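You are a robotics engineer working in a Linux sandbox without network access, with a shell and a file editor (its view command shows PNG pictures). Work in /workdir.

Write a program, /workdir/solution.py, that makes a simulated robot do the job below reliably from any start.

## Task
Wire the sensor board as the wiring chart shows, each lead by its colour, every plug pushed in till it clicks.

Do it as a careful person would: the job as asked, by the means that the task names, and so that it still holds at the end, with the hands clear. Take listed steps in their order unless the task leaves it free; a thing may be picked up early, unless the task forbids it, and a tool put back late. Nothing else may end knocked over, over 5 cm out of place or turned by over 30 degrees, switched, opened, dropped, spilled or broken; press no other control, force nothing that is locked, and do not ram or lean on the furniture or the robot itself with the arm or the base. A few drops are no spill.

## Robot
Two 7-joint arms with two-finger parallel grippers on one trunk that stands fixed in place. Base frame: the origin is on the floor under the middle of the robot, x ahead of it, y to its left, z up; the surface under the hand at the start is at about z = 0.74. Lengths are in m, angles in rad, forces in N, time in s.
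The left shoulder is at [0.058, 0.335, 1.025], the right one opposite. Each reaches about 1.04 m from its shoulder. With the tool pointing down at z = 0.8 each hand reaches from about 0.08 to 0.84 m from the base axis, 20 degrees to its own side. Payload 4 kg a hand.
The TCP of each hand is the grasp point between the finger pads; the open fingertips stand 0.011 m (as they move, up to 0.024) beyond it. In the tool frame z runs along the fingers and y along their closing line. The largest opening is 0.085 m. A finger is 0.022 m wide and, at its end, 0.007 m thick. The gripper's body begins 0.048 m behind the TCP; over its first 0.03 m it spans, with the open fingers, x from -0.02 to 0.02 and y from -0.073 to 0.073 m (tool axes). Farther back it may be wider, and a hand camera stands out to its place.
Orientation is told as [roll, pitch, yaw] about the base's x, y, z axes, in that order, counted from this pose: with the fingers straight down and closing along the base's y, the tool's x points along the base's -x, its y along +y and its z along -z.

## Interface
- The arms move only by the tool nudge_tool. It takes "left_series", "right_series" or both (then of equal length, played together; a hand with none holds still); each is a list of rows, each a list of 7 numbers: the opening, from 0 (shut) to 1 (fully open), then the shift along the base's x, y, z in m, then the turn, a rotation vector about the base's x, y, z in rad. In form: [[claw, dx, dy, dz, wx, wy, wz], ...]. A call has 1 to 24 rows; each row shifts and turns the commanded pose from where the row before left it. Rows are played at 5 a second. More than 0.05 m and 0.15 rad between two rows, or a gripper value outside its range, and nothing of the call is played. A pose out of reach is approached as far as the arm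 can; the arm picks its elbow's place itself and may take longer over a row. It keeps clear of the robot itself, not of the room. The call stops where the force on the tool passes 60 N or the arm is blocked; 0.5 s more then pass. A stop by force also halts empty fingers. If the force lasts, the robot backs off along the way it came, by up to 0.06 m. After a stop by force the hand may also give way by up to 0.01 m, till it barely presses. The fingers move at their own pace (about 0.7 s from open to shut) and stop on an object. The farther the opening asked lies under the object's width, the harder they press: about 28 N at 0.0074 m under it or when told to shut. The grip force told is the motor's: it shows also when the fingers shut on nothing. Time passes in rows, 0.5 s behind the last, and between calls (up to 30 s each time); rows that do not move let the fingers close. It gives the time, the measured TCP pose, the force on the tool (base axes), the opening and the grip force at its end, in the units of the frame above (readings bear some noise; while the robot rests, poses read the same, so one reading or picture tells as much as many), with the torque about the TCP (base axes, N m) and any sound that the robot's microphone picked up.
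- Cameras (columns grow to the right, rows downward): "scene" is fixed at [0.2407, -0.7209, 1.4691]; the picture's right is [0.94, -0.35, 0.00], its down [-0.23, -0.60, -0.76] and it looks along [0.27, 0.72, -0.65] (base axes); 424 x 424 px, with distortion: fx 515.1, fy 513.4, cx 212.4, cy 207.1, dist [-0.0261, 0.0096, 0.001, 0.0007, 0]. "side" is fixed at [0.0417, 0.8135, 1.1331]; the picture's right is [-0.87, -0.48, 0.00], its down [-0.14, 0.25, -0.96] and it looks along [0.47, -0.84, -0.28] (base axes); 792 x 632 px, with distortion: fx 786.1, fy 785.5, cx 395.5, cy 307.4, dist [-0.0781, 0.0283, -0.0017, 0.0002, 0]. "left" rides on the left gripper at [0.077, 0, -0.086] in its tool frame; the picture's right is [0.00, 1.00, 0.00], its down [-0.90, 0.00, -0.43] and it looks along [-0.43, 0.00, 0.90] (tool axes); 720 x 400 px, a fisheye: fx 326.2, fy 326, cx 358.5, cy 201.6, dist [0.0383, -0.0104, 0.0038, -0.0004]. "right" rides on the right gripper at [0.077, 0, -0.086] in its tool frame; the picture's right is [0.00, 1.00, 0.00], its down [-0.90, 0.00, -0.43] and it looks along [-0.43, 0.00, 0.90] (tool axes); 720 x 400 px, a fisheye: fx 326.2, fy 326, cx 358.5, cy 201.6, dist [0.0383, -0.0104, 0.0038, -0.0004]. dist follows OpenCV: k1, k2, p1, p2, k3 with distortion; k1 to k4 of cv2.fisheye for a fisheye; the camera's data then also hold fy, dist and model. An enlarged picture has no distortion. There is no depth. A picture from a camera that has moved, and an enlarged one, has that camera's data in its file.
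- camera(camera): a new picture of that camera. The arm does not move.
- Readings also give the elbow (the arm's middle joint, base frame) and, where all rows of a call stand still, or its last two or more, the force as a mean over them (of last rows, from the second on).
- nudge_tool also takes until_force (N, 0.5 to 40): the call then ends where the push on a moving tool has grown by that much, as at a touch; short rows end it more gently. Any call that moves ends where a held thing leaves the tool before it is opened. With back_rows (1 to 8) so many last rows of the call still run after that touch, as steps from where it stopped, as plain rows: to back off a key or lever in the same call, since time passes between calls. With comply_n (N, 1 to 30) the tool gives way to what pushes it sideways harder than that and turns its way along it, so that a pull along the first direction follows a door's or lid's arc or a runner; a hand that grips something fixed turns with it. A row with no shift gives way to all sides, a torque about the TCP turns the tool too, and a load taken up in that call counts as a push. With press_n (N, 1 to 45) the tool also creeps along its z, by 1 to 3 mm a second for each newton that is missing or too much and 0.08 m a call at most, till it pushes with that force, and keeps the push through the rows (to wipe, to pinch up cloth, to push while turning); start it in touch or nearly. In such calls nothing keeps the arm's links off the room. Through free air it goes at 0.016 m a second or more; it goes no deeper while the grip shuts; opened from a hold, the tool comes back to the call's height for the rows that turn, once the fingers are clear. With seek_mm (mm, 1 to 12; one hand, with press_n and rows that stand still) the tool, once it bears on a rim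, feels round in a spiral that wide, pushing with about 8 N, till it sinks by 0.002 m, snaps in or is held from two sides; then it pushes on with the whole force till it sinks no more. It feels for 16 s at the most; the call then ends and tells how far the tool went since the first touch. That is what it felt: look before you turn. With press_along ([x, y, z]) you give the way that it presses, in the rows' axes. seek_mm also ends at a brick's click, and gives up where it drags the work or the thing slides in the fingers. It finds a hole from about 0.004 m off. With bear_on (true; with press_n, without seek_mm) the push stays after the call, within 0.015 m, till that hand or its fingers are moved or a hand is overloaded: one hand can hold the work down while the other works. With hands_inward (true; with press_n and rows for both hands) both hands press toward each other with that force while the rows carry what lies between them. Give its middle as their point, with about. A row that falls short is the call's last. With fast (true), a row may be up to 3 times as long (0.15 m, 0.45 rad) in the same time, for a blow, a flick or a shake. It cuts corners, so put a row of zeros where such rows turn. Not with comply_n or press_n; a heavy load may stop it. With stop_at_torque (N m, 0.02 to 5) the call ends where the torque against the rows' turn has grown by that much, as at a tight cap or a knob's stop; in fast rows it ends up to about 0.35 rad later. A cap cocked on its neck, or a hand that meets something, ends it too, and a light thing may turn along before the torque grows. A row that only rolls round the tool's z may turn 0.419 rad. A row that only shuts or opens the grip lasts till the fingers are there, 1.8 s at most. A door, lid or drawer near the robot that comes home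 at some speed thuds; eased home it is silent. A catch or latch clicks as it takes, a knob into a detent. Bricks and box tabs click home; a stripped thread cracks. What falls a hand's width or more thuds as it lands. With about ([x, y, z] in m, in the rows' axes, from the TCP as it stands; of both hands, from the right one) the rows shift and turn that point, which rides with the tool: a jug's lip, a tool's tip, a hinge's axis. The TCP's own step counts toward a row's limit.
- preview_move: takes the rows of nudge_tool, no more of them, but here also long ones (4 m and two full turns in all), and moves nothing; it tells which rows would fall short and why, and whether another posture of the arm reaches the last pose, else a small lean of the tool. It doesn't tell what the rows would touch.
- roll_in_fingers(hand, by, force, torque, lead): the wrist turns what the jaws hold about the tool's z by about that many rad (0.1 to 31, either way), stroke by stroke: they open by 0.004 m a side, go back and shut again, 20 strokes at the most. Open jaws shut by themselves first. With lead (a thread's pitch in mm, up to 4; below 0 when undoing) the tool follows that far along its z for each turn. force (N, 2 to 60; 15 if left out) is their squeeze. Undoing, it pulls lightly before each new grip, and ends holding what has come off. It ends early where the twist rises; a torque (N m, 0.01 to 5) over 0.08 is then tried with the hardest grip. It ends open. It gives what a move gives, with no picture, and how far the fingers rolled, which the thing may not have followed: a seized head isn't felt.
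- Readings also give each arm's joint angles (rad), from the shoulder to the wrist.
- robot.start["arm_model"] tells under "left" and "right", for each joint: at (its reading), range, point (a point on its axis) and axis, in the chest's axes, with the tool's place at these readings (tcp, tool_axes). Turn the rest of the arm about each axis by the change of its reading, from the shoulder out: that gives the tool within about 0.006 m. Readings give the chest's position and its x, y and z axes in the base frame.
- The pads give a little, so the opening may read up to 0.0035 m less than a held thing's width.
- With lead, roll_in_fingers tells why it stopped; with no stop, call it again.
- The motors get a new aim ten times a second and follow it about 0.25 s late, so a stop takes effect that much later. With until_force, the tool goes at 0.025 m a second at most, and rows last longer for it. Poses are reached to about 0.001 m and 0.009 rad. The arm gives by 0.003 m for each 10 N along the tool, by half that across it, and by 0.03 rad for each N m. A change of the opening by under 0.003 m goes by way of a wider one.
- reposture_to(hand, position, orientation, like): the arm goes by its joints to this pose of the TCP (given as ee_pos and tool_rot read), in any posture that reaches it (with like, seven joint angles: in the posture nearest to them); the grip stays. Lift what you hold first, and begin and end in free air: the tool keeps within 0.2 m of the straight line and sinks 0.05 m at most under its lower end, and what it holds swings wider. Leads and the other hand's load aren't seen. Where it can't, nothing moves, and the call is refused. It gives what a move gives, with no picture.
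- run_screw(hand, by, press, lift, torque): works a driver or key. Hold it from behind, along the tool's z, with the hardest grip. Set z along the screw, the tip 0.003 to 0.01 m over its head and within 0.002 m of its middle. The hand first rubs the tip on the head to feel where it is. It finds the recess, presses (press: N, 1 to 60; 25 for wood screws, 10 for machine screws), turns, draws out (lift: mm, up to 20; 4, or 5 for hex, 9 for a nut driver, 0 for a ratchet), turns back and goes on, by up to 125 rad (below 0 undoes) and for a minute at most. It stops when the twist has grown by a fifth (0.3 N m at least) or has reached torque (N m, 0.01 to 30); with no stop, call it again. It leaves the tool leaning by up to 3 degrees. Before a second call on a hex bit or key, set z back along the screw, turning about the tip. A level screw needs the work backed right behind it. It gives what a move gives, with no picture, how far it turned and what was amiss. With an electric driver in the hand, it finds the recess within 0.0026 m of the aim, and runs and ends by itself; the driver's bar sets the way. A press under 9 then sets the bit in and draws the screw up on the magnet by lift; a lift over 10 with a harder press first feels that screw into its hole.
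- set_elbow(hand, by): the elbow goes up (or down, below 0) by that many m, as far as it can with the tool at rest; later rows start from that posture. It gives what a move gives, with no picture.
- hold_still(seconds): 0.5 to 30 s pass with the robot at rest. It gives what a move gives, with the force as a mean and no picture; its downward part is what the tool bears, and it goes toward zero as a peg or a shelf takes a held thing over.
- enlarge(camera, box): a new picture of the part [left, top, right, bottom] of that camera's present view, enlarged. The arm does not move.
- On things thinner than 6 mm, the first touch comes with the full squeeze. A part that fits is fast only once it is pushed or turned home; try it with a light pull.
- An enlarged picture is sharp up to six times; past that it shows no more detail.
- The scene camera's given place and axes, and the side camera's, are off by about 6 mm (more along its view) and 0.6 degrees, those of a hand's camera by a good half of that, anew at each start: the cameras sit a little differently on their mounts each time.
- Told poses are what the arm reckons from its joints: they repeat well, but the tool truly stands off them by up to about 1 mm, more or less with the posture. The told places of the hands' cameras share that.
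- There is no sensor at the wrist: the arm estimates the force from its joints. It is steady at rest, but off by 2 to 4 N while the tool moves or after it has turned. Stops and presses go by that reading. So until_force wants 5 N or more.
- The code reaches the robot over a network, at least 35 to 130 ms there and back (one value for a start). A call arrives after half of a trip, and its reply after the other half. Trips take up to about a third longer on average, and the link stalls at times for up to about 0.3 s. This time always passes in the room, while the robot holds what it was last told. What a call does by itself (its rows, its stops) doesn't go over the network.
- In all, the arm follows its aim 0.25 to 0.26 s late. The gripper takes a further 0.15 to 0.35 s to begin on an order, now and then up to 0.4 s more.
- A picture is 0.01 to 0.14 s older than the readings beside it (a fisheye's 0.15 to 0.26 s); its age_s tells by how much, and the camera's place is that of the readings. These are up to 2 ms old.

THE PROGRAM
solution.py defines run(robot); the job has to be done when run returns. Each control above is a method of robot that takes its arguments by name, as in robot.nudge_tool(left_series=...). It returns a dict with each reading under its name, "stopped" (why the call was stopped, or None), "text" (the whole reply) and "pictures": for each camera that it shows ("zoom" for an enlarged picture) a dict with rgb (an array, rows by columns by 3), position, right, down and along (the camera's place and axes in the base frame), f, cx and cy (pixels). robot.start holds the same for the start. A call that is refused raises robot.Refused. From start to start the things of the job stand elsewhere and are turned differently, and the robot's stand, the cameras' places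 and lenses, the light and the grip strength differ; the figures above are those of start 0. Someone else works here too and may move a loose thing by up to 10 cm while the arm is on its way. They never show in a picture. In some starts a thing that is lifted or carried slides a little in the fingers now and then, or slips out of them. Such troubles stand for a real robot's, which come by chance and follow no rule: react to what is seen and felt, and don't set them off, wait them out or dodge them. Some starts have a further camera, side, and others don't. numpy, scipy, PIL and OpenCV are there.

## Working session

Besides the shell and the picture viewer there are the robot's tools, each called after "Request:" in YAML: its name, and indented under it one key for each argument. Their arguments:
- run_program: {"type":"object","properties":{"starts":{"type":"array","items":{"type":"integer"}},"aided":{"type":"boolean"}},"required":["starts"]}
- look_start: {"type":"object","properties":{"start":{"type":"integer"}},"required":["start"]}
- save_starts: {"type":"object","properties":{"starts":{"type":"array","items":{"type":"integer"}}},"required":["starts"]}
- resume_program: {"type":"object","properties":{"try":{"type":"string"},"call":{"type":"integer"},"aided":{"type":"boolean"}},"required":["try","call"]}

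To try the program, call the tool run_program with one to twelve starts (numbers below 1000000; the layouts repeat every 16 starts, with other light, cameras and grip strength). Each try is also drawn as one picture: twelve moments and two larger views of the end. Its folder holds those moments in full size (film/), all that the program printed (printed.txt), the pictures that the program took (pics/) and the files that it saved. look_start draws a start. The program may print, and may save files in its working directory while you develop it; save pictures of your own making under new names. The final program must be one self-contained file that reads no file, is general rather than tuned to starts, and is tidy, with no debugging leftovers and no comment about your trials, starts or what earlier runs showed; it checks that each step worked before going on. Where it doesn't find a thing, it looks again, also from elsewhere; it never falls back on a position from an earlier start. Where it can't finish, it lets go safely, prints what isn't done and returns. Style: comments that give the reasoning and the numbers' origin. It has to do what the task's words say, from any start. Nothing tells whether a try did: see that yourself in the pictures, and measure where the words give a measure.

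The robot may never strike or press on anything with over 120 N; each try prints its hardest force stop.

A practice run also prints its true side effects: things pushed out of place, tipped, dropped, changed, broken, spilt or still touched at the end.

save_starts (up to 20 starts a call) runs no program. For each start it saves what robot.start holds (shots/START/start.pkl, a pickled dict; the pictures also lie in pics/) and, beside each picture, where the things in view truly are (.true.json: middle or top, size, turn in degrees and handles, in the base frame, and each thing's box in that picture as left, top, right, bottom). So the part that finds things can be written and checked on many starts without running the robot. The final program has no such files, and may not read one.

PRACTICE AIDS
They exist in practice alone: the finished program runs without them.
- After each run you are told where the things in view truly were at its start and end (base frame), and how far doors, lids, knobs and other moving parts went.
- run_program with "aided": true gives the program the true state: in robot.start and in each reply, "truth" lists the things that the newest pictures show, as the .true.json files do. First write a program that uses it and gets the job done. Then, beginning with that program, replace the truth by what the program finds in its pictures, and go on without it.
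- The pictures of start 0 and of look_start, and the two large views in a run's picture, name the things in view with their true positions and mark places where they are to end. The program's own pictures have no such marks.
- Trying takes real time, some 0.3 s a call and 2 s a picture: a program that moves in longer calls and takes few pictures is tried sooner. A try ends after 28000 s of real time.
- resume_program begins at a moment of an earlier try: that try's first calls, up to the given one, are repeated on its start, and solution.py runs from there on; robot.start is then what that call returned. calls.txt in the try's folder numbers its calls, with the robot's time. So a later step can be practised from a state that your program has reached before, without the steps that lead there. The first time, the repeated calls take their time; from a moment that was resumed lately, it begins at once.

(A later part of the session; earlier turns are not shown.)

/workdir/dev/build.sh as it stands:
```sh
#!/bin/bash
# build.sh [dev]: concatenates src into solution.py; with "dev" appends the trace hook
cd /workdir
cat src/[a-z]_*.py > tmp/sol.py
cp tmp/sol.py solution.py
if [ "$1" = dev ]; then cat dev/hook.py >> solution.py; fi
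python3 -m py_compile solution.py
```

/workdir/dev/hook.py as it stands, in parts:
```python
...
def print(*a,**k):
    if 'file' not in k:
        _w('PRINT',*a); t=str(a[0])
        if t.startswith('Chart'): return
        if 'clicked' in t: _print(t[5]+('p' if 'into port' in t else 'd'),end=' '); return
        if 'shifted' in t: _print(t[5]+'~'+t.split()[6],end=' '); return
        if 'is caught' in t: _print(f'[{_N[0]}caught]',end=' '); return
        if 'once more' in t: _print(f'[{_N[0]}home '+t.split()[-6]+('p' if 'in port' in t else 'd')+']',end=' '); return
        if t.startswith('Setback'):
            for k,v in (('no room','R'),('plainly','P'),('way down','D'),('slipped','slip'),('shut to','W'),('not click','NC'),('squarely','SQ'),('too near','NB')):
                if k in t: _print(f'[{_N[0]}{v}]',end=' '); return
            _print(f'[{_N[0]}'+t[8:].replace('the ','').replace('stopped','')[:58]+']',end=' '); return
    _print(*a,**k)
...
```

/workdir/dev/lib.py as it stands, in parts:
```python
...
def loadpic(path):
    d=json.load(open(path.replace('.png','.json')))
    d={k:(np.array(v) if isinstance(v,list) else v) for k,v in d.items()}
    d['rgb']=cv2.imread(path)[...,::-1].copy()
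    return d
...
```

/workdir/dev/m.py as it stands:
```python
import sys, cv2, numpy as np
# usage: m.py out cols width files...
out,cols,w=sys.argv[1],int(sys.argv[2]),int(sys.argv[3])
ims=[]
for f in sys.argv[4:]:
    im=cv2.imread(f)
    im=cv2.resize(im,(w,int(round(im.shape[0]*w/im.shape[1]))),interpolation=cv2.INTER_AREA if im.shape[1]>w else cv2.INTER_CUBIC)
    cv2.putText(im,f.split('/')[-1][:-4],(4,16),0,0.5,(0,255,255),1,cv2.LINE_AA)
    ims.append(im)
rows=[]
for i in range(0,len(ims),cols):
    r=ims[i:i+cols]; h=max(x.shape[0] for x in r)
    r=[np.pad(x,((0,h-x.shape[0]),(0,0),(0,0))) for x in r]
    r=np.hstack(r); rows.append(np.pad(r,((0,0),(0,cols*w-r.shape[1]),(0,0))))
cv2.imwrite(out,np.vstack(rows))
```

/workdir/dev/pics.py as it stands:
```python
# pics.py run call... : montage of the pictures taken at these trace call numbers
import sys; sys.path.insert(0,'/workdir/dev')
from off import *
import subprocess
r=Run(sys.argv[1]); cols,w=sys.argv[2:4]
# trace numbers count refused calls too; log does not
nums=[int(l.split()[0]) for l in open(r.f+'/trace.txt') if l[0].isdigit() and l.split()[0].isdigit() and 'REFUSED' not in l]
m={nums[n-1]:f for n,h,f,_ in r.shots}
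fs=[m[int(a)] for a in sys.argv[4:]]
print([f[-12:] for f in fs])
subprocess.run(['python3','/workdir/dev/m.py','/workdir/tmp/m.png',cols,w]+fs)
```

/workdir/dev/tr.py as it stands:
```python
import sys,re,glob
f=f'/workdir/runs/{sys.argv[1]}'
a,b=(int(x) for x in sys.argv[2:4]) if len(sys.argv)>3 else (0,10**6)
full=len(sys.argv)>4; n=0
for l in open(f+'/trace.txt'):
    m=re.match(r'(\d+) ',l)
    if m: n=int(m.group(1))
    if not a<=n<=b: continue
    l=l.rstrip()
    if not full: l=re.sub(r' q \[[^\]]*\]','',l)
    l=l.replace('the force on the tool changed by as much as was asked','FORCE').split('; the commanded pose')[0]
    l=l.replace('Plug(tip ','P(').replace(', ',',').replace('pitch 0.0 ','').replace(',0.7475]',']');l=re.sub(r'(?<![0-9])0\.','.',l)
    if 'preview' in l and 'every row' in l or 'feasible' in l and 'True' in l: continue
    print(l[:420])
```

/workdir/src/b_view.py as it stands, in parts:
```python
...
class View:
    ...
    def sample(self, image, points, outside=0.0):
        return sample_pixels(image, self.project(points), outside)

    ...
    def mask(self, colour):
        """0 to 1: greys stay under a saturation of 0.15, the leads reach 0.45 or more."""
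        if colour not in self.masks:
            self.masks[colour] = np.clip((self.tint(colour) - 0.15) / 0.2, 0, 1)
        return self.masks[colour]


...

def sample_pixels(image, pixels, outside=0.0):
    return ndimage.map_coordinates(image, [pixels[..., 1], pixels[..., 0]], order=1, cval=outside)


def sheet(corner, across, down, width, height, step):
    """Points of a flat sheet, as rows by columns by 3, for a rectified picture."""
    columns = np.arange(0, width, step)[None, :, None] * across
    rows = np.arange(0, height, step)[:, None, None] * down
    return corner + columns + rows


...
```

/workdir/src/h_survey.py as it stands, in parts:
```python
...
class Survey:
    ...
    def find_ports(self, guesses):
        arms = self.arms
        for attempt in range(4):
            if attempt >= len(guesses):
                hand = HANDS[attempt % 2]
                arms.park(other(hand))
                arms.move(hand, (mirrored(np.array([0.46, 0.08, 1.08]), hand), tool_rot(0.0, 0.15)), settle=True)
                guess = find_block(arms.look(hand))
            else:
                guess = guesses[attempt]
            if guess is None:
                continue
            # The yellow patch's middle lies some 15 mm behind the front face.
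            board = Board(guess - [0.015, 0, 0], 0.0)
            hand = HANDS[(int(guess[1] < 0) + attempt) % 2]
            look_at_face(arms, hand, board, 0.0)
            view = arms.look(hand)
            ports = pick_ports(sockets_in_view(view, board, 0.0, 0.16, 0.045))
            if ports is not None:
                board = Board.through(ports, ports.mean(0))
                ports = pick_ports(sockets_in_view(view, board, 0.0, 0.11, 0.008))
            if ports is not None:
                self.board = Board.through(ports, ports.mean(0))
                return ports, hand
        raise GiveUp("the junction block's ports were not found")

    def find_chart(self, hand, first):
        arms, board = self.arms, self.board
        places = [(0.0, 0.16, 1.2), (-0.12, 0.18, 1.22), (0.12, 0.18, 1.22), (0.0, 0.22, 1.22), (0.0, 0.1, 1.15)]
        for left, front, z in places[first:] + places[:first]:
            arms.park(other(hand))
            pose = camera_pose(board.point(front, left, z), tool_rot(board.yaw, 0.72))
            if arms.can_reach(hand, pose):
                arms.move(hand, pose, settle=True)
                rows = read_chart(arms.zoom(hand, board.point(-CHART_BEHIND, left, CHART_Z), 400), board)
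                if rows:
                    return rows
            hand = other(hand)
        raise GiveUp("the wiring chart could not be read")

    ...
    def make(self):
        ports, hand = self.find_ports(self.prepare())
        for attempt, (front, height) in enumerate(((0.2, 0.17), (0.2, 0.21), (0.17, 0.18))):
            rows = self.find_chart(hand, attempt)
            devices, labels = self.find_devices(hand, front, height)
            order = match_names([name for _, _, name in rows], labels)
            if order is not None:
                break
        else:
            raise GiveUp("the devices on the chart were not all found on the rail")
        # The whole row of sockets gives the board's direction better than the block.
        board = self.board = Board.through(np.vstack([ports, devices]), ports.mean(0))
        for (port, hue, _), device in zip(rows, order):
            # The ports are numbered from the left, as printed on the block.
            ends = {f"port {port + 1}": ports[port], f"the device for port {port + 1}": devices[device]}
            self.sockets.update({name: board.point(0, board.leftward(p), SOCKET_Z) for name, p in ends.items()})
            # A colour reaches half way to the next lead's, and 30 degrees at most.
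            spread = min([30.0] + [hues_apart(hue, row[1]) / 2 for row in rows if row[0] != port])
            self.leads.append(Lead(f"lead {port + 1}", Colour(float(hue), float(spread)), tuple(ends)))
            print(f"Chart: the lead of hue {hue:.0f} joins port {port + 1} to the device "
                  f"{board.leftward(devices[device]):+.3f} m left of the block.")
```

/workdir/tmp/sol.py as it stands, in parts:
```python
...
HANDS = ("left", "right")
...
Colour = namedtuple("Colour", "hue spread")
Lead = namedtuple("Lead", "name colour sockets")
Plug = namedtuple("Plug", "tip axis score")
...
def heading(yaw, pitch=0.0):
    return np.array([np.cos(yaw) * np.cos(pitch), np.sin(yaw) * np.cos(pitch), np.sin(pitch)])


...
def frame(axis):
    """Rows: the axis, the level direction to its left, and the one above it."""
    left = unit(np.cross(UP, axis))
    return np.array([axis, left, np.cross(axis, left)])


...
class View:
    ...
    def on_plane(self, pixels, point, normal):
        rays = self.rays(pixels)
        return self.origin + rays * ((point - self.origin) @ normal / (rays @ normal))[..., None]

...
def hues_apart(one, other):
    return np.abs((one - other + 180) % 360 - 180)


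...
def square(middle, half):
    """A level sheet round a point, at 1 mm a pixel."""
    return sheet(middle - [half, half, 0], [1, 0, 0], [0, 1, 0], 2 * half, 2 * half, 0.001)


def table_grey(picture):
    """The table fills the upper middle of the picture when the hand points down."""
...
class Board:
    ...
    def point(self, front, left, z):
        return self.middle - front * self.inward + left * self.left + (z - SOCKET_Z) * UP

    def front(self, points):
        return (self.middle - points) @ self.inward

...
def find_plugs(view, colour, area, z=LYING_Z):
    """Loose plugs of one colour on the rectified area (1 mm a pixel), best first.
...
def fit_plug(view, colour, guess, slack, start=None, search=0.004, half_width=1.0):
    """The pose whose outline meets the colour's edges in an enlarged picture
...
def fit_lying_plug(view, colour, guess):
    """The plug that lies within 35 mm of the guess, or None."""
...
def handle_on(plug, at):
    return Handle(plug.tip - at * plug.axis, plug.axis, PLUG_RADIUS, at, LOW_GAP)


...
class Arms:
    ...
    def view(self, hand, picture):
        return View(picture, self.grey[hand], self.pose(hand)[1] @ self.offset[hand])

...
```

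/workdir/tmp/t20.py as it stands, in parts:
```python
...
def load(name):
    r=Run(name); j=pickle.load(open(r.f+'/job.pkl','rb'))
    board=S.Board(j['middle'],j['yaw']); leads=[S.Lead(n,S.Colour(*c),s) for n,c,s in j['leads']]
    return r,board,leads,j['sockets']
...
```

```bash
cd /workdir; sed -i "s/('too near','NB')/('too near','NB'),('within reach','-'),('meet the board','MB'),('fell short','FS'),('not be pushed','NH')/" dev/hook.py; head -c 400 runs/017_start15/printed.txt; echo; for r in 15 37 46; do python3 dev/tr.py 017_start$r | grep -E 'camera [lr]' | tail -6 | tr '\n' ';';  python3 dev/tr.py 017_start$r | grep table | tail -3; done
```

```text
[28slip] 4d [56R] [65NB] [74R] [83NB] 1d 1~161 [130R] 1~69 1p 3p 3d [217slip] [227R] 6d 6p 5d [303SQ] [306caught] 5~76 5p [349 no loose plug or cable is seen within reach.] [353 no loose plug or cable is seen within reach.] [357 no loose plug or cable is seen within reach.] [361 no loose plug or cable is seen within reach.] [365 no loose plug or cable is seen within reach.] [369 no loose plug or c
571 camera l;573 camera r;575 camera r;577 camera l;579 camera r;581 camera l;   > table 4: 53/-44/78
   > table 4: 53/-43/78
   > table 4: 53/-42/78
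747 camera l;749 camera r;756 camera l;758 camera r;765 camera l;767 camera r;   > table 3: 303/-98/-114
   > table 3: 303/-98/-120
   > table 3: 302/-97/-114
833 camera l;835 camera r;842 camera l;844 camera r;851 camera l;853 camera r;   > table 6: 142/92/-126
   > table 6: 142/91/-126
   > table 6: 142/92/-126
```

```bash
cd /workdir; python3 dev/pics.py 017_start15 2 720 571 573; cp tmp/m.png tmp/m1.png;  python3 dev/pics.py 017_start37 2 720 765 767; cp tmp/m.png tmp/m2.png;  python3 dev/pics.py 017_start46 2 720 851 853; python3 - <<'EOF'
import cv2,numpy as np
cv2.imwrite('/workdir/tmp/m.png',np.vstack([cv2.imread(f'/workdir/tmp/{x}.png') for x in ('m1','m2','m')]))
EOF
```

```text
['621_left.png', '23_right.png']
['824_left.png', '26_right.png']
['913_left.png', '15_right.png']
```

View /workdir/tmp/m.png

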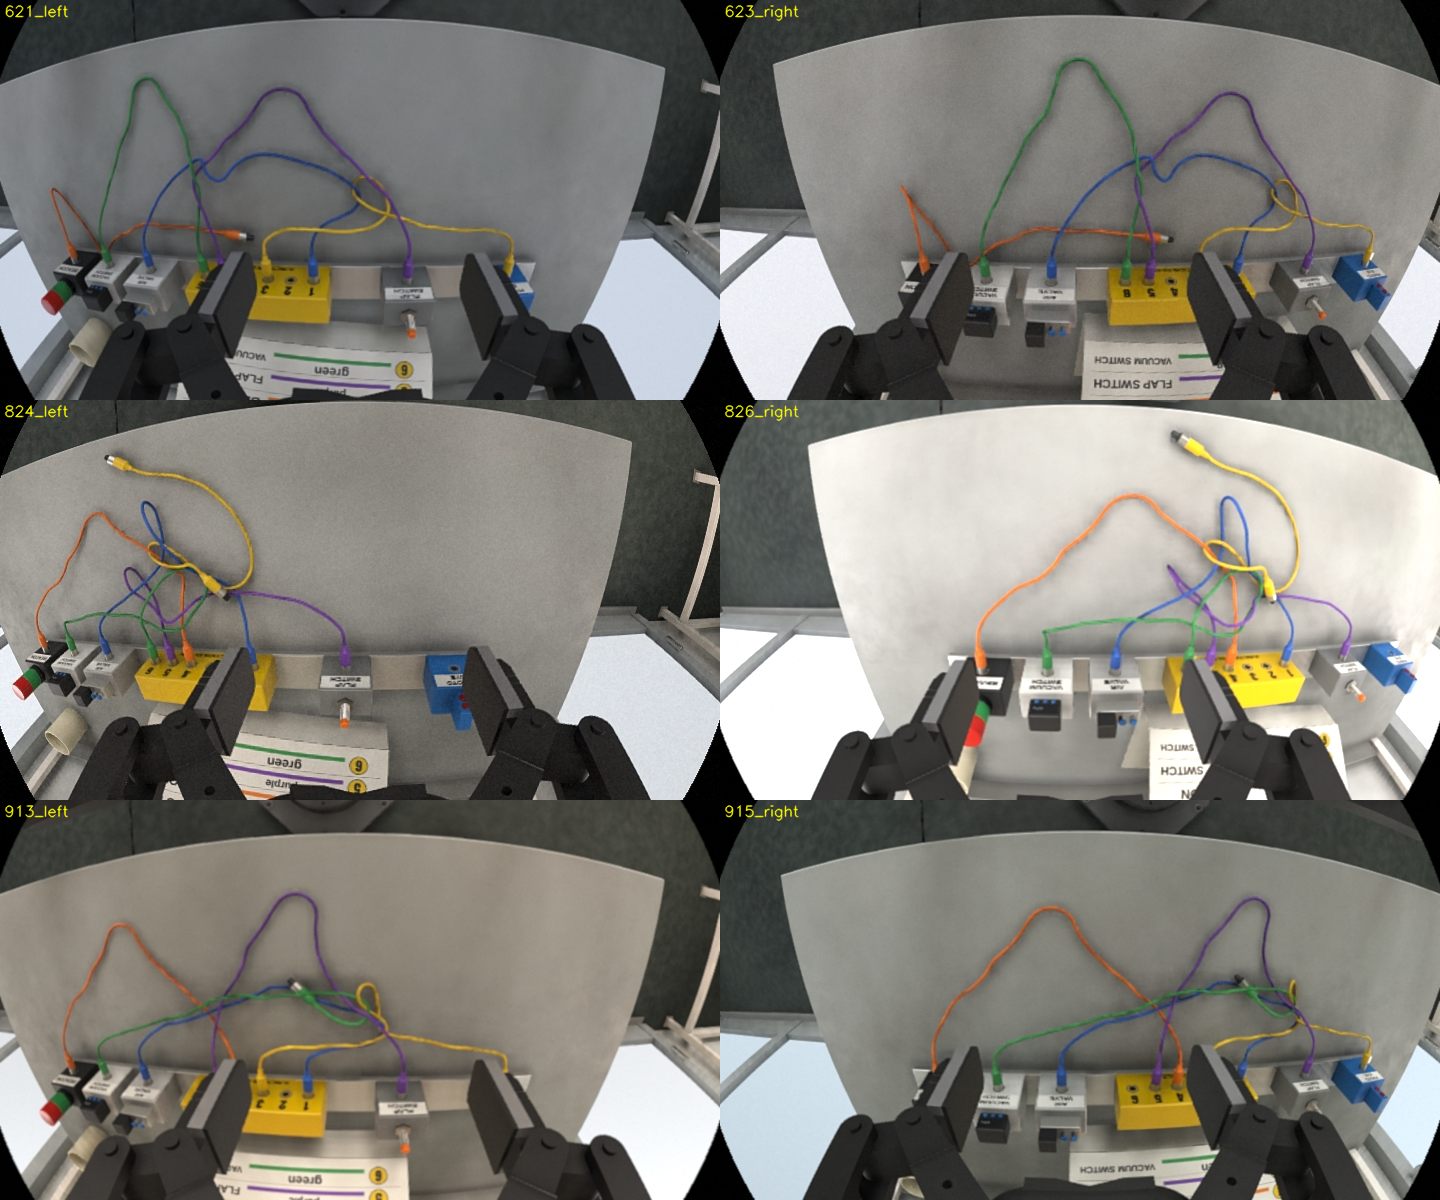

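```bash
cd /workdir; python3 dev/tr.py 017_start15 20 90 | grep -E '##|PRINT|table|enlarge|fit_|clutter' | grep -v recover | cut -c1-170; python3 dev/pics.py 017_start15 4 320 56 65 74 83; cp tmp/m.png tmp/m1.png;  python3 dev/pics.py 017_start37 4 320 114 225 762 771; cp tmp/m.png tmp/m2.png;  python3 dev/pics.py 017_start46 4 320 263 272 299 857; python3 - <<'EOF'
import cv2,numpy as np
cv2.imwrite('/workdir/tmp/m.png',np.vstack([cv2.imread(f'/workdir/tmp/{x}.png') for x in ('m1','m2','m')]))
EOF
```

```text
23 enlarge r
   > fit_lying_plug  = P([.5845,-.0921] yaw 92 sc 1.00)
   > clutter ooo
## squeeze [right,lead 4,H([.586,-.126] yaw 92 s .034)]
PRINT Setback: a lead slipped out of the right hand.
   > table 1: 81/145/-120 47/126/-120 | 3: 200/65/-102 157/62/-102 | 4: 147/-70/102 36/-26/90 | 5: 247/-80/96 288/-82/96 | 6: 274/120/-90 316/120/-90
## plug_in [right,lead 4,P([.5044,-.1378] yaw 102 sc 1.00),the device for port 4]
38 enlarge r
   > fit_lying_plug  = P([.5063,-.137] yaw 104 sc 1.00)
   > clutter ooo
## squeeze [right,lead 4,H([.514,-.17] yaw 104 s .034)]
44 enlarge r
   > fit_held_plug  = P([.5991,-.4784,.8049] yaw 1 pitch -1.4 sc 1.00)
PRINT lead 4: clicked into the device for port 4.
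   > table 1: 81/147/-120 46/125/-120 | 3: 201/66/-102 160/59/-102 | 4: 45/-37/90 | 5: 247/-78/96 288/-80/90 | 6: 274/121/-90 316/122/-90
## plug_in [right,lead 4,P([.6131,-.1037] yaw 90 sc .82),port 4]
56 enlarge r
   > fit_lying_plug  = P([.6262,-.1039] yaw 82 sc 1.00)
   > clutter XXX
PRINT Setback: lead 4 has no room for the fingers there.
   > table 1: 81/146/-120 47/126/-120 | 3: 200/66/-102 158/62/-102 | 4: 42/-39/78 | 5: 289/-82/96 247/-78/96 | 6: 316/120/-90 274/120/-90
## shift [lead 4,P([.6232,-.106] yaw 78 sc .93)]
## plug_in [right,lead 4,P([.6232,-.106] yaw 78 sc .93),port 4]
65 enlarge r
   > fit_lying_plug  = P([.6262,-.1039] yaw 82 sc 1.00)
   > clutter HHH
PRINT Setback: a plug of lead 4 lies too near the board.
   > table 1: 80/145/-120 46/126/-120 | 3: 200/67/-102 158/59/-102 | 4: 42/-37/84 | 5: 245/-76/96 287/-78/96 | 6: 274/122/-90 316/120/-90
## shift [lead 4,P([.6196,-.1039] yaw 84 sc .91)]
## plug_in [right,lead 4,P([.6196,-.1039] yaw 84 sc .91),port 4]
74 enlarge r
   > fit_lying_plug  = P([.6263,-.1041] yaw 82 sc 1.00)
   > clutter XXX
PRINT Setback: lead 4 has no room for the fingers there.
   > table 1: 81/146/-120 46/126/-120 | 3: 201/66/-102 157/61/-102 | 4: 39/-34/84 | 5: 288/-80/90 245/-76/96 | 6: 316/120/-90 274/122/-90
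## shift [lead 4,P([.6234,-.1012] yaw 84 sc .85)]
## plug_in [left,lead 1,P([.5956,-.0022] yaw -120 sc .99),port 1]
83 enlarge l
   > fit_lying_plug  = P([.6002,-.0027] yaw -120 sc 1.00)
   > clutter ooo
PRINT Setback: a plug of lead 1 lies too near the board.
   > table 1: 81/146/-120 47/126/-120 | 3: 158/61/-102 199/69/-102 | 4: 42/-39/78 | 5: 287/-80/90 247/-78/90 | 6: 316/120/-90 275/122/-90
## shift [lead 4,P([.6232,-.106] yaw 78 sc .93)]
## plug_in [right,lead 1,P([.5605,.0178] yaw -120 sc 1.00),the device for port 1]
['072_zoom.png', '083_zoom.png', '094_zoom.png', '105_zoom.png']
['140_zoom.png', '263_zoom.png', '821_zoom.png', '830_zoom.png']
['303_zoom.png', '313_zoom.png', '342_zoom.png', '919_zoom.png']
```

View /workdir/tmp/m.png

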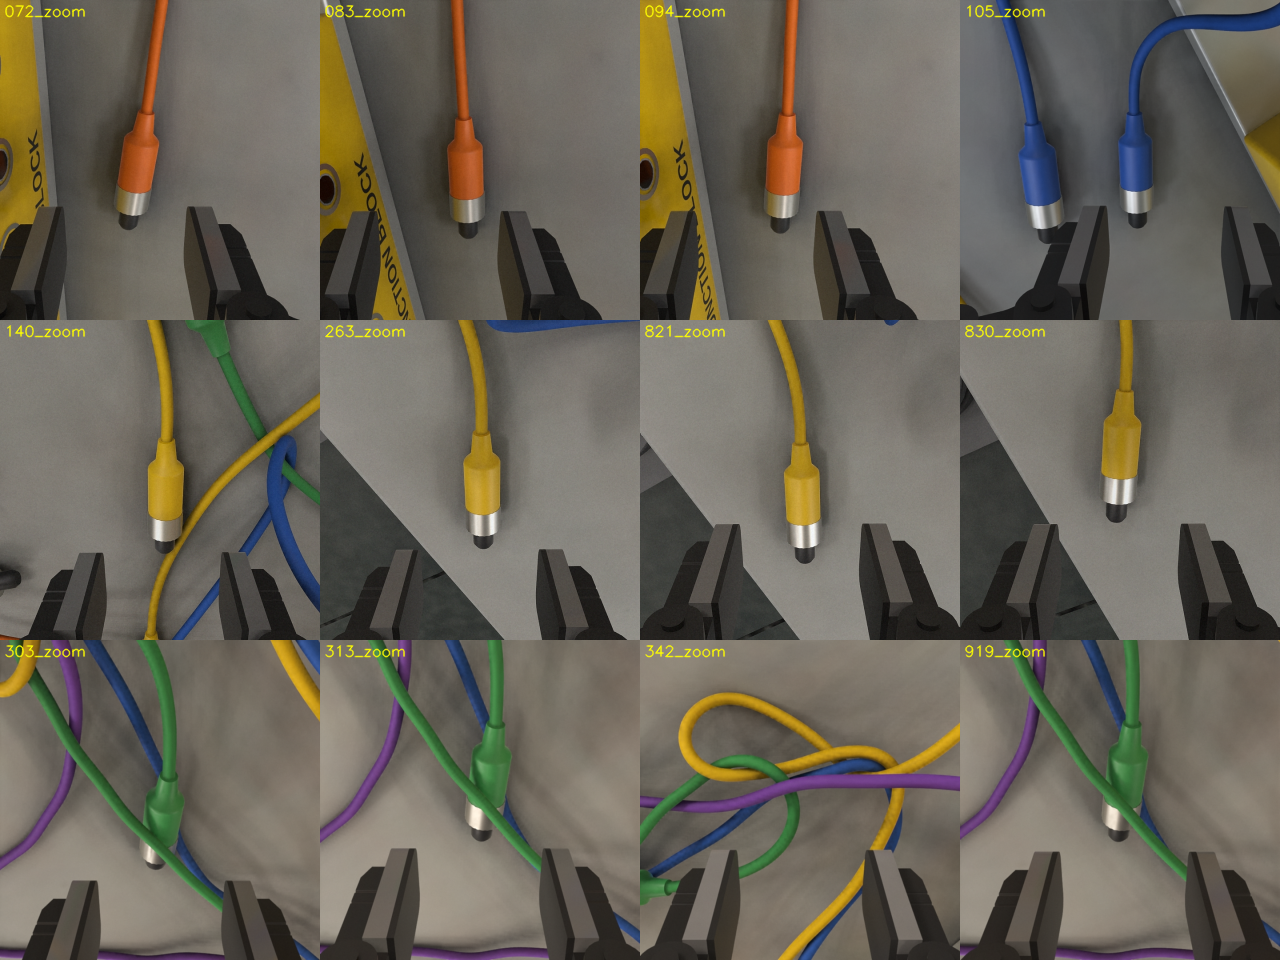

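```bash
cd /workdir; cat > tmp/t22.py <<'EOF'
from t20 import *
def idx(r):
    nums=[int(l.split()[0]) for l in open(r.f+'/trace.txt') if l[0].isdigit() and l.split()[0].isdigit() and 'REFUSED' not in l]
    return {nums[n-1]:i for i,(n,h,f,_) in enumerate(r.shots)}
if __name__=='__main__':
  r,board,leads,sockets=load('017_start37'); I=idx(r); print(r.grey,r.off,leads[1])
  for c in (114,225,762,771,765,767):
    v=r.view(I[c]); print(c,r.shots[I[c]][1],'table light',np.median(v.light).round(2), end=' ')
    y=(v.saturation>.4)&(S.hues_apart(v.hue,47)<25); print('hue',np.percentile(v.hue[y],[10,50,90]).round(0),end=' ')
    if c<765 or c>767:
        mid=v.on_plane(np.array(v.light.shape[::-1])/2,S.LYING_Z*S.UP,S.UP)
        ps=S.find_plugs(v,leads[1].colour,S.square(mid,0.04)); print([round(p.score,2) for p in ps],[round(S.fit_plug(v,leads[1].colour,p,(0.005, 0.004, 0.002, 0.2, 0.06)).score,2) for p in ps])
EOF
cd tmp; python3 t22.py; cd ..; grep Chart runs/017_start37/trace.txt | head -5
```

```text
{'left': array([141., 138., 130.]), 'right': array([208., 203., 195.])} {'left': array([ 0.0001716 , -0.000783  , -0.00455724]), 'right': array([ 0.00699719, -0.00086873, -0.00583503])} Lead(name='lead 3', colour=Colour(hue=62.2796745300293, spread=14.291885375976562), sockets=('port 3', 'the device for port 3'))
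114 left table light 0.75 hue [44. 46. 47.] [] []
225 left table light 0.88 hue [44. 45. 47.] [] []
762 left table light 0.86 hue [44. 46. 47.] [] []
771 left table light 0.78 hue [44. 45. 47.] [] []
765 left table light 0.97 hue [42. 45. 47.] 767 right table light 0.96 hue [24. 47. 60.] PRINT Chart: the lead of hue 218 joins port 1 to the device -0.189 m left of the block.
PRINT Chart: the lead of hue 62 joins port 3 to the device +0.376 m left of the block.
PRINT Chart: the lead of hue 34 joins port 4 to the device -0.379 m left of the block.
PRINT Chart: the lead of hue 268 joins port 5 to the device +0.221 m left of the block.
PRINT Chart: the lead of hue 133 joins port 6 to the device -0.284 m left of the block.
```

```bash
cd /workdir; ls shots | wc -l; cat > tmp/t23.py <<'EOF'
from t20 import *
import os
seen={}
for f in sorted(glob.glob('/workdir/runs/*/pics/000_left.png')+glob.glob('/workdir/shots/*/pics/000_left.png')):
    st=re.search(r'(\d+)/pics',f).group(1)
    if '016_' in f: continue
    seen[int(st)]=[int(S.table_grey(loadpic(f.replace('left',h))).mean()) for h in S.HANDS]
print(sorted(seen.items()))
for f in sorted(glob.glob('/workdir/runs/01[3457]*/trace.txt')):
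    print(f.split('/')[-2][9:],re.findall(r'hue (\d+)',open(f).read()),end='; ')
EOF
cd tmp; python3 t23.py | tr -d "'"; cd ..; python3 dev/tr.py 017_start37 0 30 | grep -E "enl|cam" | tr '\n' ';'; python3 dev/pics.py 017_start37 3 420 10 12 23
```

```text
36
[(0, [139, 143]), (1, [162, 133]), (2, [128, 146]), (3, [128, 122]), (4, [142, 121]), (5, [128, 114]), (6, [133, 142]), (7, [143, 127]), (8, [157, 144]), (9, [130, 129]), (10, [139, 101]), (11, [164, 141]), (12, [122, 120]), (13, [132, 114]), (14, [140, 131]), (15, [130, 115]), (16, [108, 110]), (17, [128, 112]), (18, [130, 139]), (19, [143, 119]), (20, [135, 134]), (21, [133, 129]), (22, [124, 138]), (23, [151, 135]), (24, [135, 108]), (25, [129, 125]), (26, [131, 133]), (27, [116, 125]), (28, [154, 119]), (29, [172, 139]), (30, [133, 133]), (31, [128, 133]), (32, [117, 120]), (33, [121, 155]), (37, [136, 202]), (39, [131, 154]), (42, [142, 131]), (46, [114, 126]), (47, [146, 132]), (63, [134, 120])]
0 [224, 46, 20, 267, 134]; 1 [222, 47, 22, 268, 133]; 14 [222, 47, 22, 267, 135]; 3 [223, 47, 21, 268, 133]; 14 [223, 47, 22, 267, 135]; 2 [224, 47, 21, 268, 132]; 3 [223, 47, 21, 268, 133]; 4 [223, 46, 21, 268, 134]; 10 [223, 46, 21, 267, 135]; 11 [223, 47, 22, 269, 131]; 12 [224, 46, 20, 268, 133]; 5 [223, 47, 22, 268, 134]; 6 [223, 47, 21, 268, 132]; 7 [224, 47, 21, 269, 132]; 8 [223, 47, 22, 270, 132]; 9 [223, 48, 22, 267, 134]; 13 [223, 46, 21, 268, 135]; 15 [223, 46, 21, 269, 132]; 32 [223, 47, 22, 267, 134]; 33 [223, 47, 21, 267, 134]; 37 [218, 62, 34, 268, 133]; 39 [223, 47, 22, 269, 132]; 42 [223, 46, 20, 267, 134]; 46 [224, 48, 22, 268, 134];    > camera_offset  = [[.0002,-.0008,-.0046],.8683];   > camera_offset  = [[.007,-.0009,-.0058],.8529];7 camera r;10 enlarge r;12 enlarge r;15 enlarge l;17 camera l;19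 camera r;23 enlarge r;['013_zoom.png', '016_zoom.png', '030_zoom.png']
```

View /workdir/tmp/m.png

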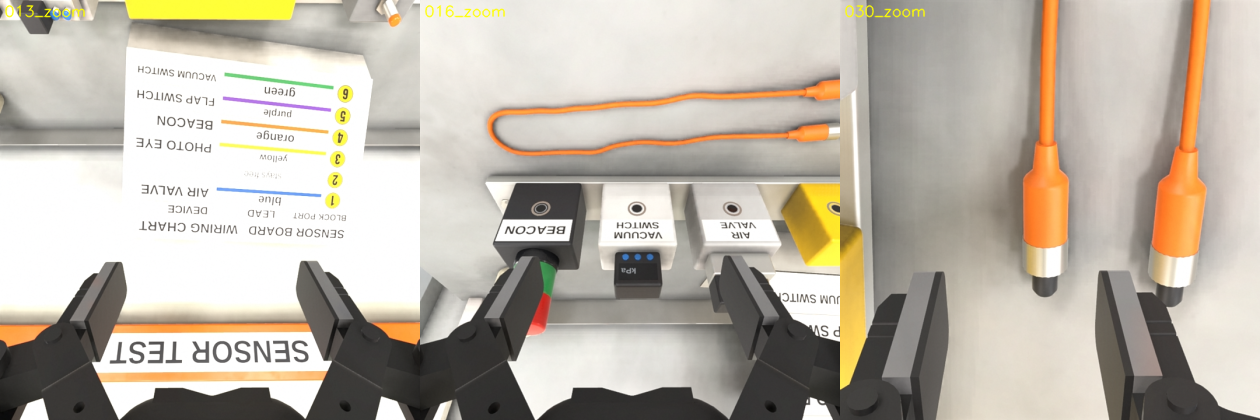

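```bash
cd /workdir; python3 - <<'EOF'
def sub(f,a,b):
    s=open(f).read(); assert s.count(a)==1,(f,a,s.count(a)); open(f,'w').write(s.replace(a,b))
H='src/h_survey.py'
sub(H,'''    def find_chart(self, hand, first):
        arms, board = self.arms, self.board
''','''    def find_chart(self, first):
        """The white chart can overexpose a camera, which falsifies the hues. So the
        camera comes first that shows the table nearest to mid grey."""
        arms, board = self.arms, self.board
        hand = min(HANDS, key=lambda h: abs(np.mean(arms.grey[h]) - 120))
''')
sub(H,'''                if rows:
                    return rows
''','''                if rows:
                    return rows, hand
''')
sub(H,'''                return ports, hand
''','''                return ports
''')
sub(H,'ports, hand = self.find_ports','ports = self.find_ports')
sub(H,'rows = self.find_chart(hand, attempt)','rows, hand = self.find_chart(attempt)')
sub(H,'''            # A colour reaches half way to the next lead's, and 30 degrees at most.
            spread = min([30.0] + [hues_apart(hue, row[1]) / 2 for row in rows if row[0] != port])
            self.leads.append(Lead(f"lead {port + 1}", Colour(float(hue), float(spread)), tuple(ends)))
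''','''            colour = colour_among(hue, [row[1] for row in rows if row[0] != port])
            self.leads.append(Lead(f"lead {port + 1}", colour, tuple(ends)))
''')
sub('src/b_view.py','''def sample_pixels(''','''def colour_among(hue, others):
    """A colour reaches half way to the next hue on either side, and 25 degrees at most."""
    above, below = (min([25.0] + [side * (each - hue) % 360 / 2 for each in others]) for side in (1, -1))
    return Colour(float(hue + (above - below) / 2), float(above + below) / 2)


def sample_pixels(''')
EOF
dev/build.sh dev; cat > tmp/t24.py <<'EOF'
from t22 import *
print(S.colour_among(47,[22,134,223,268]),S.colour_among(22,[47,134,223,268]))
r,board,leads,sockets=load('017_start15'); I=idx(r)
for c in (56,65):
    v=r.view(I[c]); lead=leads[2]
    p=S.fit_lying_plug(v,lead.colour,S.Plug(np.array([.6262,-.1039,.7475]),S.heading(1.43),1)); h=S.handle_on(p,0.034)
    pts=S.sheet(h.point+0.045*h.axis+0.03*S.frame(h.axis)[1]+(S.CABLE_Z-h.point[2])*S.UP,-S.frame(h.axis)[1],-h.axis,0.06,0.08,0.0002)
    im=[v.sample(v.light,pts)*.8]+[v.sample(v.mask(l.colour),pts) for l in leads[1:3]]+[v.sample(v.saturation,pts)*3]
    cv2.imwrite(f'/workdir/tmp/m{c}.png',np.hstack(im).clip(0,1)*255); print(board.front(h.point),board.front(v.origin))
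cv2.imwrite('/workdir/tmp/m.png',np.vstack([cv2.imread(f'/workdir/tmp/m{c}.png') for c in (56,65)]))
EOF
cd tmp; python3 t24.py
```

```text
Colour(hue=53.25, spread=18.75) Colour(hue=15.75, spread=18.75)
0.03716942644828949 0.07104898319287528
0.0371616250130639 0.08860446618734281[ WARN:0@1.378] global loadsave.cpp:1063 imwrite_ Unsupported depth image for selected encoder is fallbacked to CV_8U.
```

View /workdir/tmp/m.png

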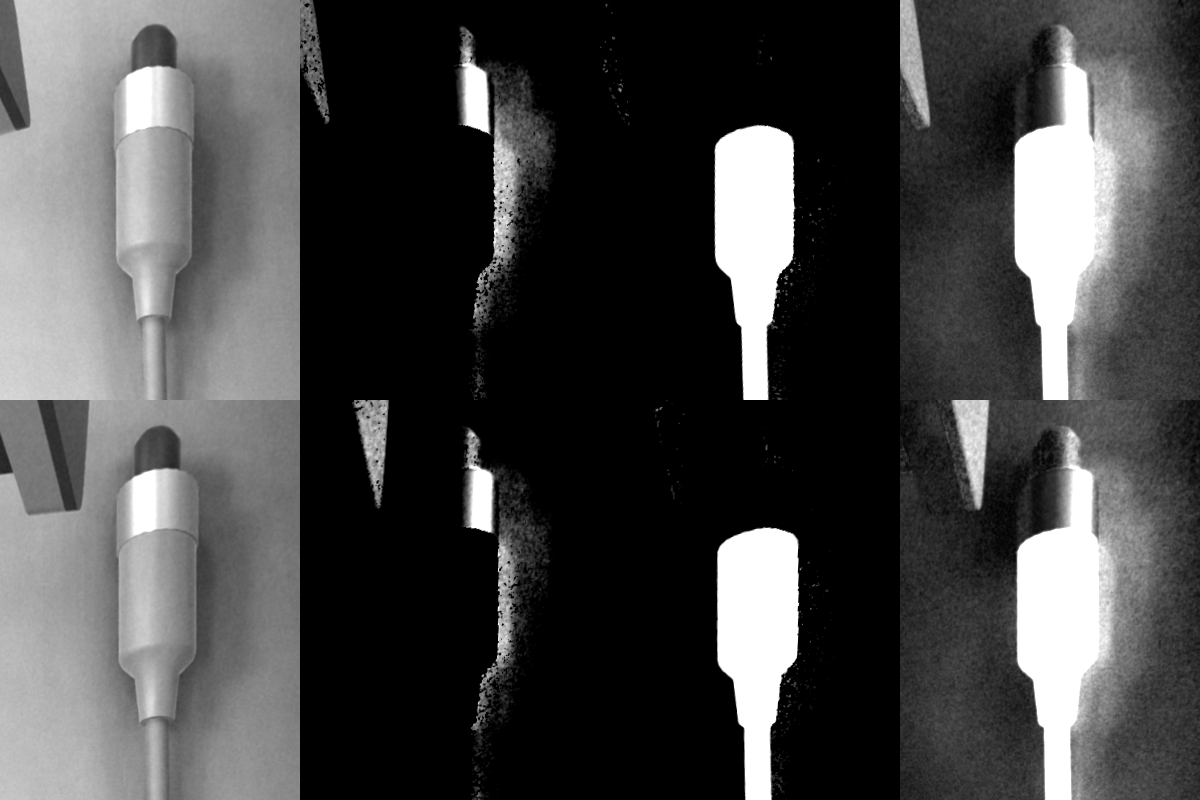

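```bash
cd /workdir; python3 dev/tr.py 017_start13 108 125 | grep -vE 'sockets|shows' | cut -c1-150; python3 dev/tr.py 017_start13 222 240 | grep -vE 'sockets|shows'| cut -c1-150; python3 dev/tr.py 017_start13 308 340 | grep -E 'PRINT|##|nudge r|nudge l' | tail -22| cut -c1-150
```

```text
108 nudge l t233 [.5632,-.0328,.8235] [-.0,-.19,-.0] F [-2.8,-2.2,-4.3] op .0151
109 enlarge l
   > fit_held_plug  = P([.6007,-.0328,.8045] yaw -1 pitch .5 sc .98)
110 nudge l t235 [.6169,-.034,.809] [-.0,-.18,.02] F [-3.3,-2.3,-4.8] op .0148
111 nudge l t238 [.634,-.0337,.8085] [.0,-.17,.01] F [-.4,1.0,.0] op .0148 heard: snap stopped in row 9 (left hand): FORCE
PRINT lead 3: clicked into port 3.
112 nudge l t239 [.6345,-.0347,.8092] [.0,-.18,.01] F [3.0,2.7,-.4] op .0216
113 nudge l t241 [.6046,-.0344,.9379] [.0,-.18,.01] F [1.2,.0,.8] op .0216
114 nudge l t243 [.4162,.1083,1.0642] [-.0,-.0,.0] F [-.5,1.2,.7] op .0853
115 camera l
116 nudge r t246 [.4162,-.2124,1.0635] [.0,.0,.0] F [-.2,-.7,-1.9] op .085
117 camera r
   > table 3: 158/18/-126 | 5: 226/-2/108 175/-32/114 | 6: 301/110/-114 264/91/-108
## plug_in [left,lead 3,P([.4816,-.0603] yaw -126 sc 1.00),the device for port 3]
118 nudge r t251 [.32,-.5591,1.1005] [-.0,-.0,.0] F [1.4,-1.8,-.2] op .085
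120 nudge l t256 [.503,-.0295,.8209] [-.0,-.19,-2.2] F [3.4,.2,4.0] op .0364
121 enlarge l
   > fit_lying_plug  = P([.477,-.0605] yaw -129 sc 1.00)
   > clutter ooo
122 nudge l t258 [.503,-.0296,.8211] [-.0,-.19,-2.2] F [2.9,.5,3.8] op .0216
123 nudge l t259 [.4997,-.0307,.7881] [.0,-.19,-2.25] F [4.6,2.5,3.8] op .0216
124 nudge l t261 [.5012,-.0316,.7671] [.0,-.19,-2.25] F [-2.2,.0,1.3] op .0216
## squeeze [left,lead 3,H([.498,-.034] yaw -129 s .034)]
125 nudge l t262 [.5011,-.0316,.767] [.0,-.19,-2.25] F [-1.8,-1.0,1.4] op .0148
222 nudge r t443 [.4156,-.2129,1.0643] [.0,.0,.0] F [.7,.2,-.4] op .0853
223 camera r
   > table 6: 240/50/162
## plug_in [right,lead 6,P([.3879,.0085] yaw 162 sc .87),the device for port 6]
224 nudge l t446 [.3199,.5603,1.0999] [-.01,-.0,-.0] F [1.7,-1.6,2.6] op .0853
226 nudge r t452 [.4243,-.003,.8217] [.0,-.19,2.83] F [-1.5,2.2,2.8] op .036
227 nudge r t453 [.4243,-.0031,.8216] [.0,-.19,2.83] F [-.9,2.2,1.4] op .036
228 enlarge r
   > fit_lying_plug  = P([.39,.0125] yaw 161 sc .90)
   > clutter HHX
229 nudge r t454 [.4243,-.0031,.8216] [.0,-.19,2.83] F [-.8,2.6,.9] op .022
230 nudge r t456 [.4262,-.0001,.7922] [.0,-.19,2.8] F [-2.9,1.8,1.7] op .022
231 nudge r t457 [.4267,-.0001,.7713] [.0,-.19,2.8] F [.8,.7,1.3] op .022
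## squeeze [right,lead 6,H([.422,.001] yaw 161 s .034)]
232 nudge r t458 [.4267,.0,.7709] [.0,-.19,2.8] F [-.2,.1,.9] op .0148
233 nudge r t464 [.5306,-.2806,.8558] [-.0,-.19,.47] F [1.2,-.2,-1.4] op .0144 heard: pop
234 nudge r t466 [.5609,-.3344,.8275] [.0,-.19,.0] F [3.9,2.2,-1.6] op .0144
235 enlarge r
   > fit_held_plug  = P([.6004,-.3339,.8095] yaw 0 pitch 6.9 sc .69)
PRINT Setback: the plug of lead 6 is held so that the hand would meet the board.
## recover []
236 nudge r t468 [.5399,-.3349,.8274] [.0,-.19,.0] F [2.6,.1,-4.0] op .0144
## lay_down [right,lead 6,H([.54,-.334] yaw 0 s .034),None]
238 nudge r t473 [.5164,-.2941,.7864] [-.01,-.19,.0] F [2.5,1.3,4.5] op .0144
239 nudge r t475 [.5172,-.2921,.771] [-.0,-.19,.0] F [-.4,2.7,4.4] op .0144
240 nudge r t477 [.5167,-.2914,.7718] [-.0,-.19,.0] F [-1.1,-.8,-3.0] op .0205
PRINT Setback: the plug in the device for port 5 could not be pushed home.
## recover []
315 nudge l t593 [.6283,.1699,.8123] [-.0,-.17,-.0] F [-2.3,1.4,-.5] op .0061
316 nudge l t595 [.5998,.1696,.9416] [-.0,-.17,-.0] F [.9,1.3,-1.6] op .0061
## check_seated []
317 nudge l t597 [.5735,.2389,.9122] [.0,-.42,-.0] F [-1.3,.2,-3.1] op .0853
320 nudge l t600 [.3204,.5602,1.101] [.0,-.01,.0] F [-.3,1.4,-1.0] op .0853
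321 nudge r t604 [.5746,-.052,.9123] [.0,-.42,.01] F [-.2,.9,.8] op .0853
327 nudge r t608 [.5755,-.3411,.9128] [.0,-.42,-.0] F [1.3,2.4,.2] op .0853
## push_home [the device for port 5]
331 nudge r t611 [.3195,-.5595,1.1004] [.0,-.0,.0] F [-.7,1.1,.1] op .0853
332 nudge l t614 [.6296,.1698,.8671] [.0,-.17,-.0] F [-.5,-.7,-1.7] op .0205
333 nudge l t615 [.6296,.17,.8667] [.0,-.17,-.0] F [.2,-1.1,-1.7] op .0205
334 nudge l t616 [.628,.1699,.8333] [.0,-.17,-.0] F [-1.7,.2,-1.4] op .0205
335 nudge l t618 [.6286,.1695,.8123] [.0,-.17,-.0] F [.3,-.3,-.2] op .0205
336 nudge l t620 [.6286,.1709,.8123] [.0,-.17,-.0] F [-.6,1.2,-1.4] op .0
PRINT Setback: the plug in the device for port 5 could not be pushed home.
## recover []
337 nudge l t621 [.6287,.1706,.8124] [.0,-.17,-.0] F [.6,.1,-.3] op .0061
338 nudge l t623 [.6,.1706,.9416] [.0,-.17,-.0] F [1.1,-1.0,-2.0] op .0061
## check_seated []
339 nudge l t624 [.5739,.2385,.9128] [.01,-.42,-.0] F [.1,.2,-1.6] op .0853
```

```bash
cd /workdir; python3 dev/tr.py 017_start13 0 420 | grep -E 'pop|thud' | cut -c1-110; python3 dev/tr.py 017_start13 126 130 | cut -c1-120| head -5; python3 dev/pics.py 017_start13 4 330 121 228 235 319; cp tmp/m.png tmp/m1.png; python3 dev/pics.py 017_start13 2 660 115 223; python3 - <<'EOF'
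import cv2,numpy as np
cv2.imwrite('/workdir/tmp/m.png',np.vstack([cv2.imread(f'/workdir/tmp/{x}.png') for x in ('m1','m')]))
EOF
```

```text
126 nudge l t268 [.5531,.3242,.8396] [-.0,-.19,-.0] F [-4.6,-1.4,-1.5] op .0151 heard: pop
233 nudge r t464 [.5306,-.2806,.8558] [-.0,-.19,.47] F [1.2,-.2,-1.4] op .0144 heard: pop
314 nudge l t592 [.6283,.1699,.8123] [-.0,-.17,-.0] F [-4.0,1.1,-1.4] op .0 heard: pop
126 nudge l t268 [.5531,.3242,.8396] [-.0,-.19,-.0] F [-4.6,-1.4,-1.5] op .0151 heard: pop
127 nudge l t269 [.5605,.3246,.8244] [-.0,-.19,-.0] F [-3.2,-1.2,-2.6] op .0151
128 enlarge l
   > fit_held_plug  = P([.6004,.324,.8051] yaw -1 pitch .4 sc 1.00)
   > sockets [(1.0,.5,.94)]
['147_zoom.png', '265_zoom.png', '272_zoom.png', '361_zoom.png']
['140_left.png', '59_right.png']
```

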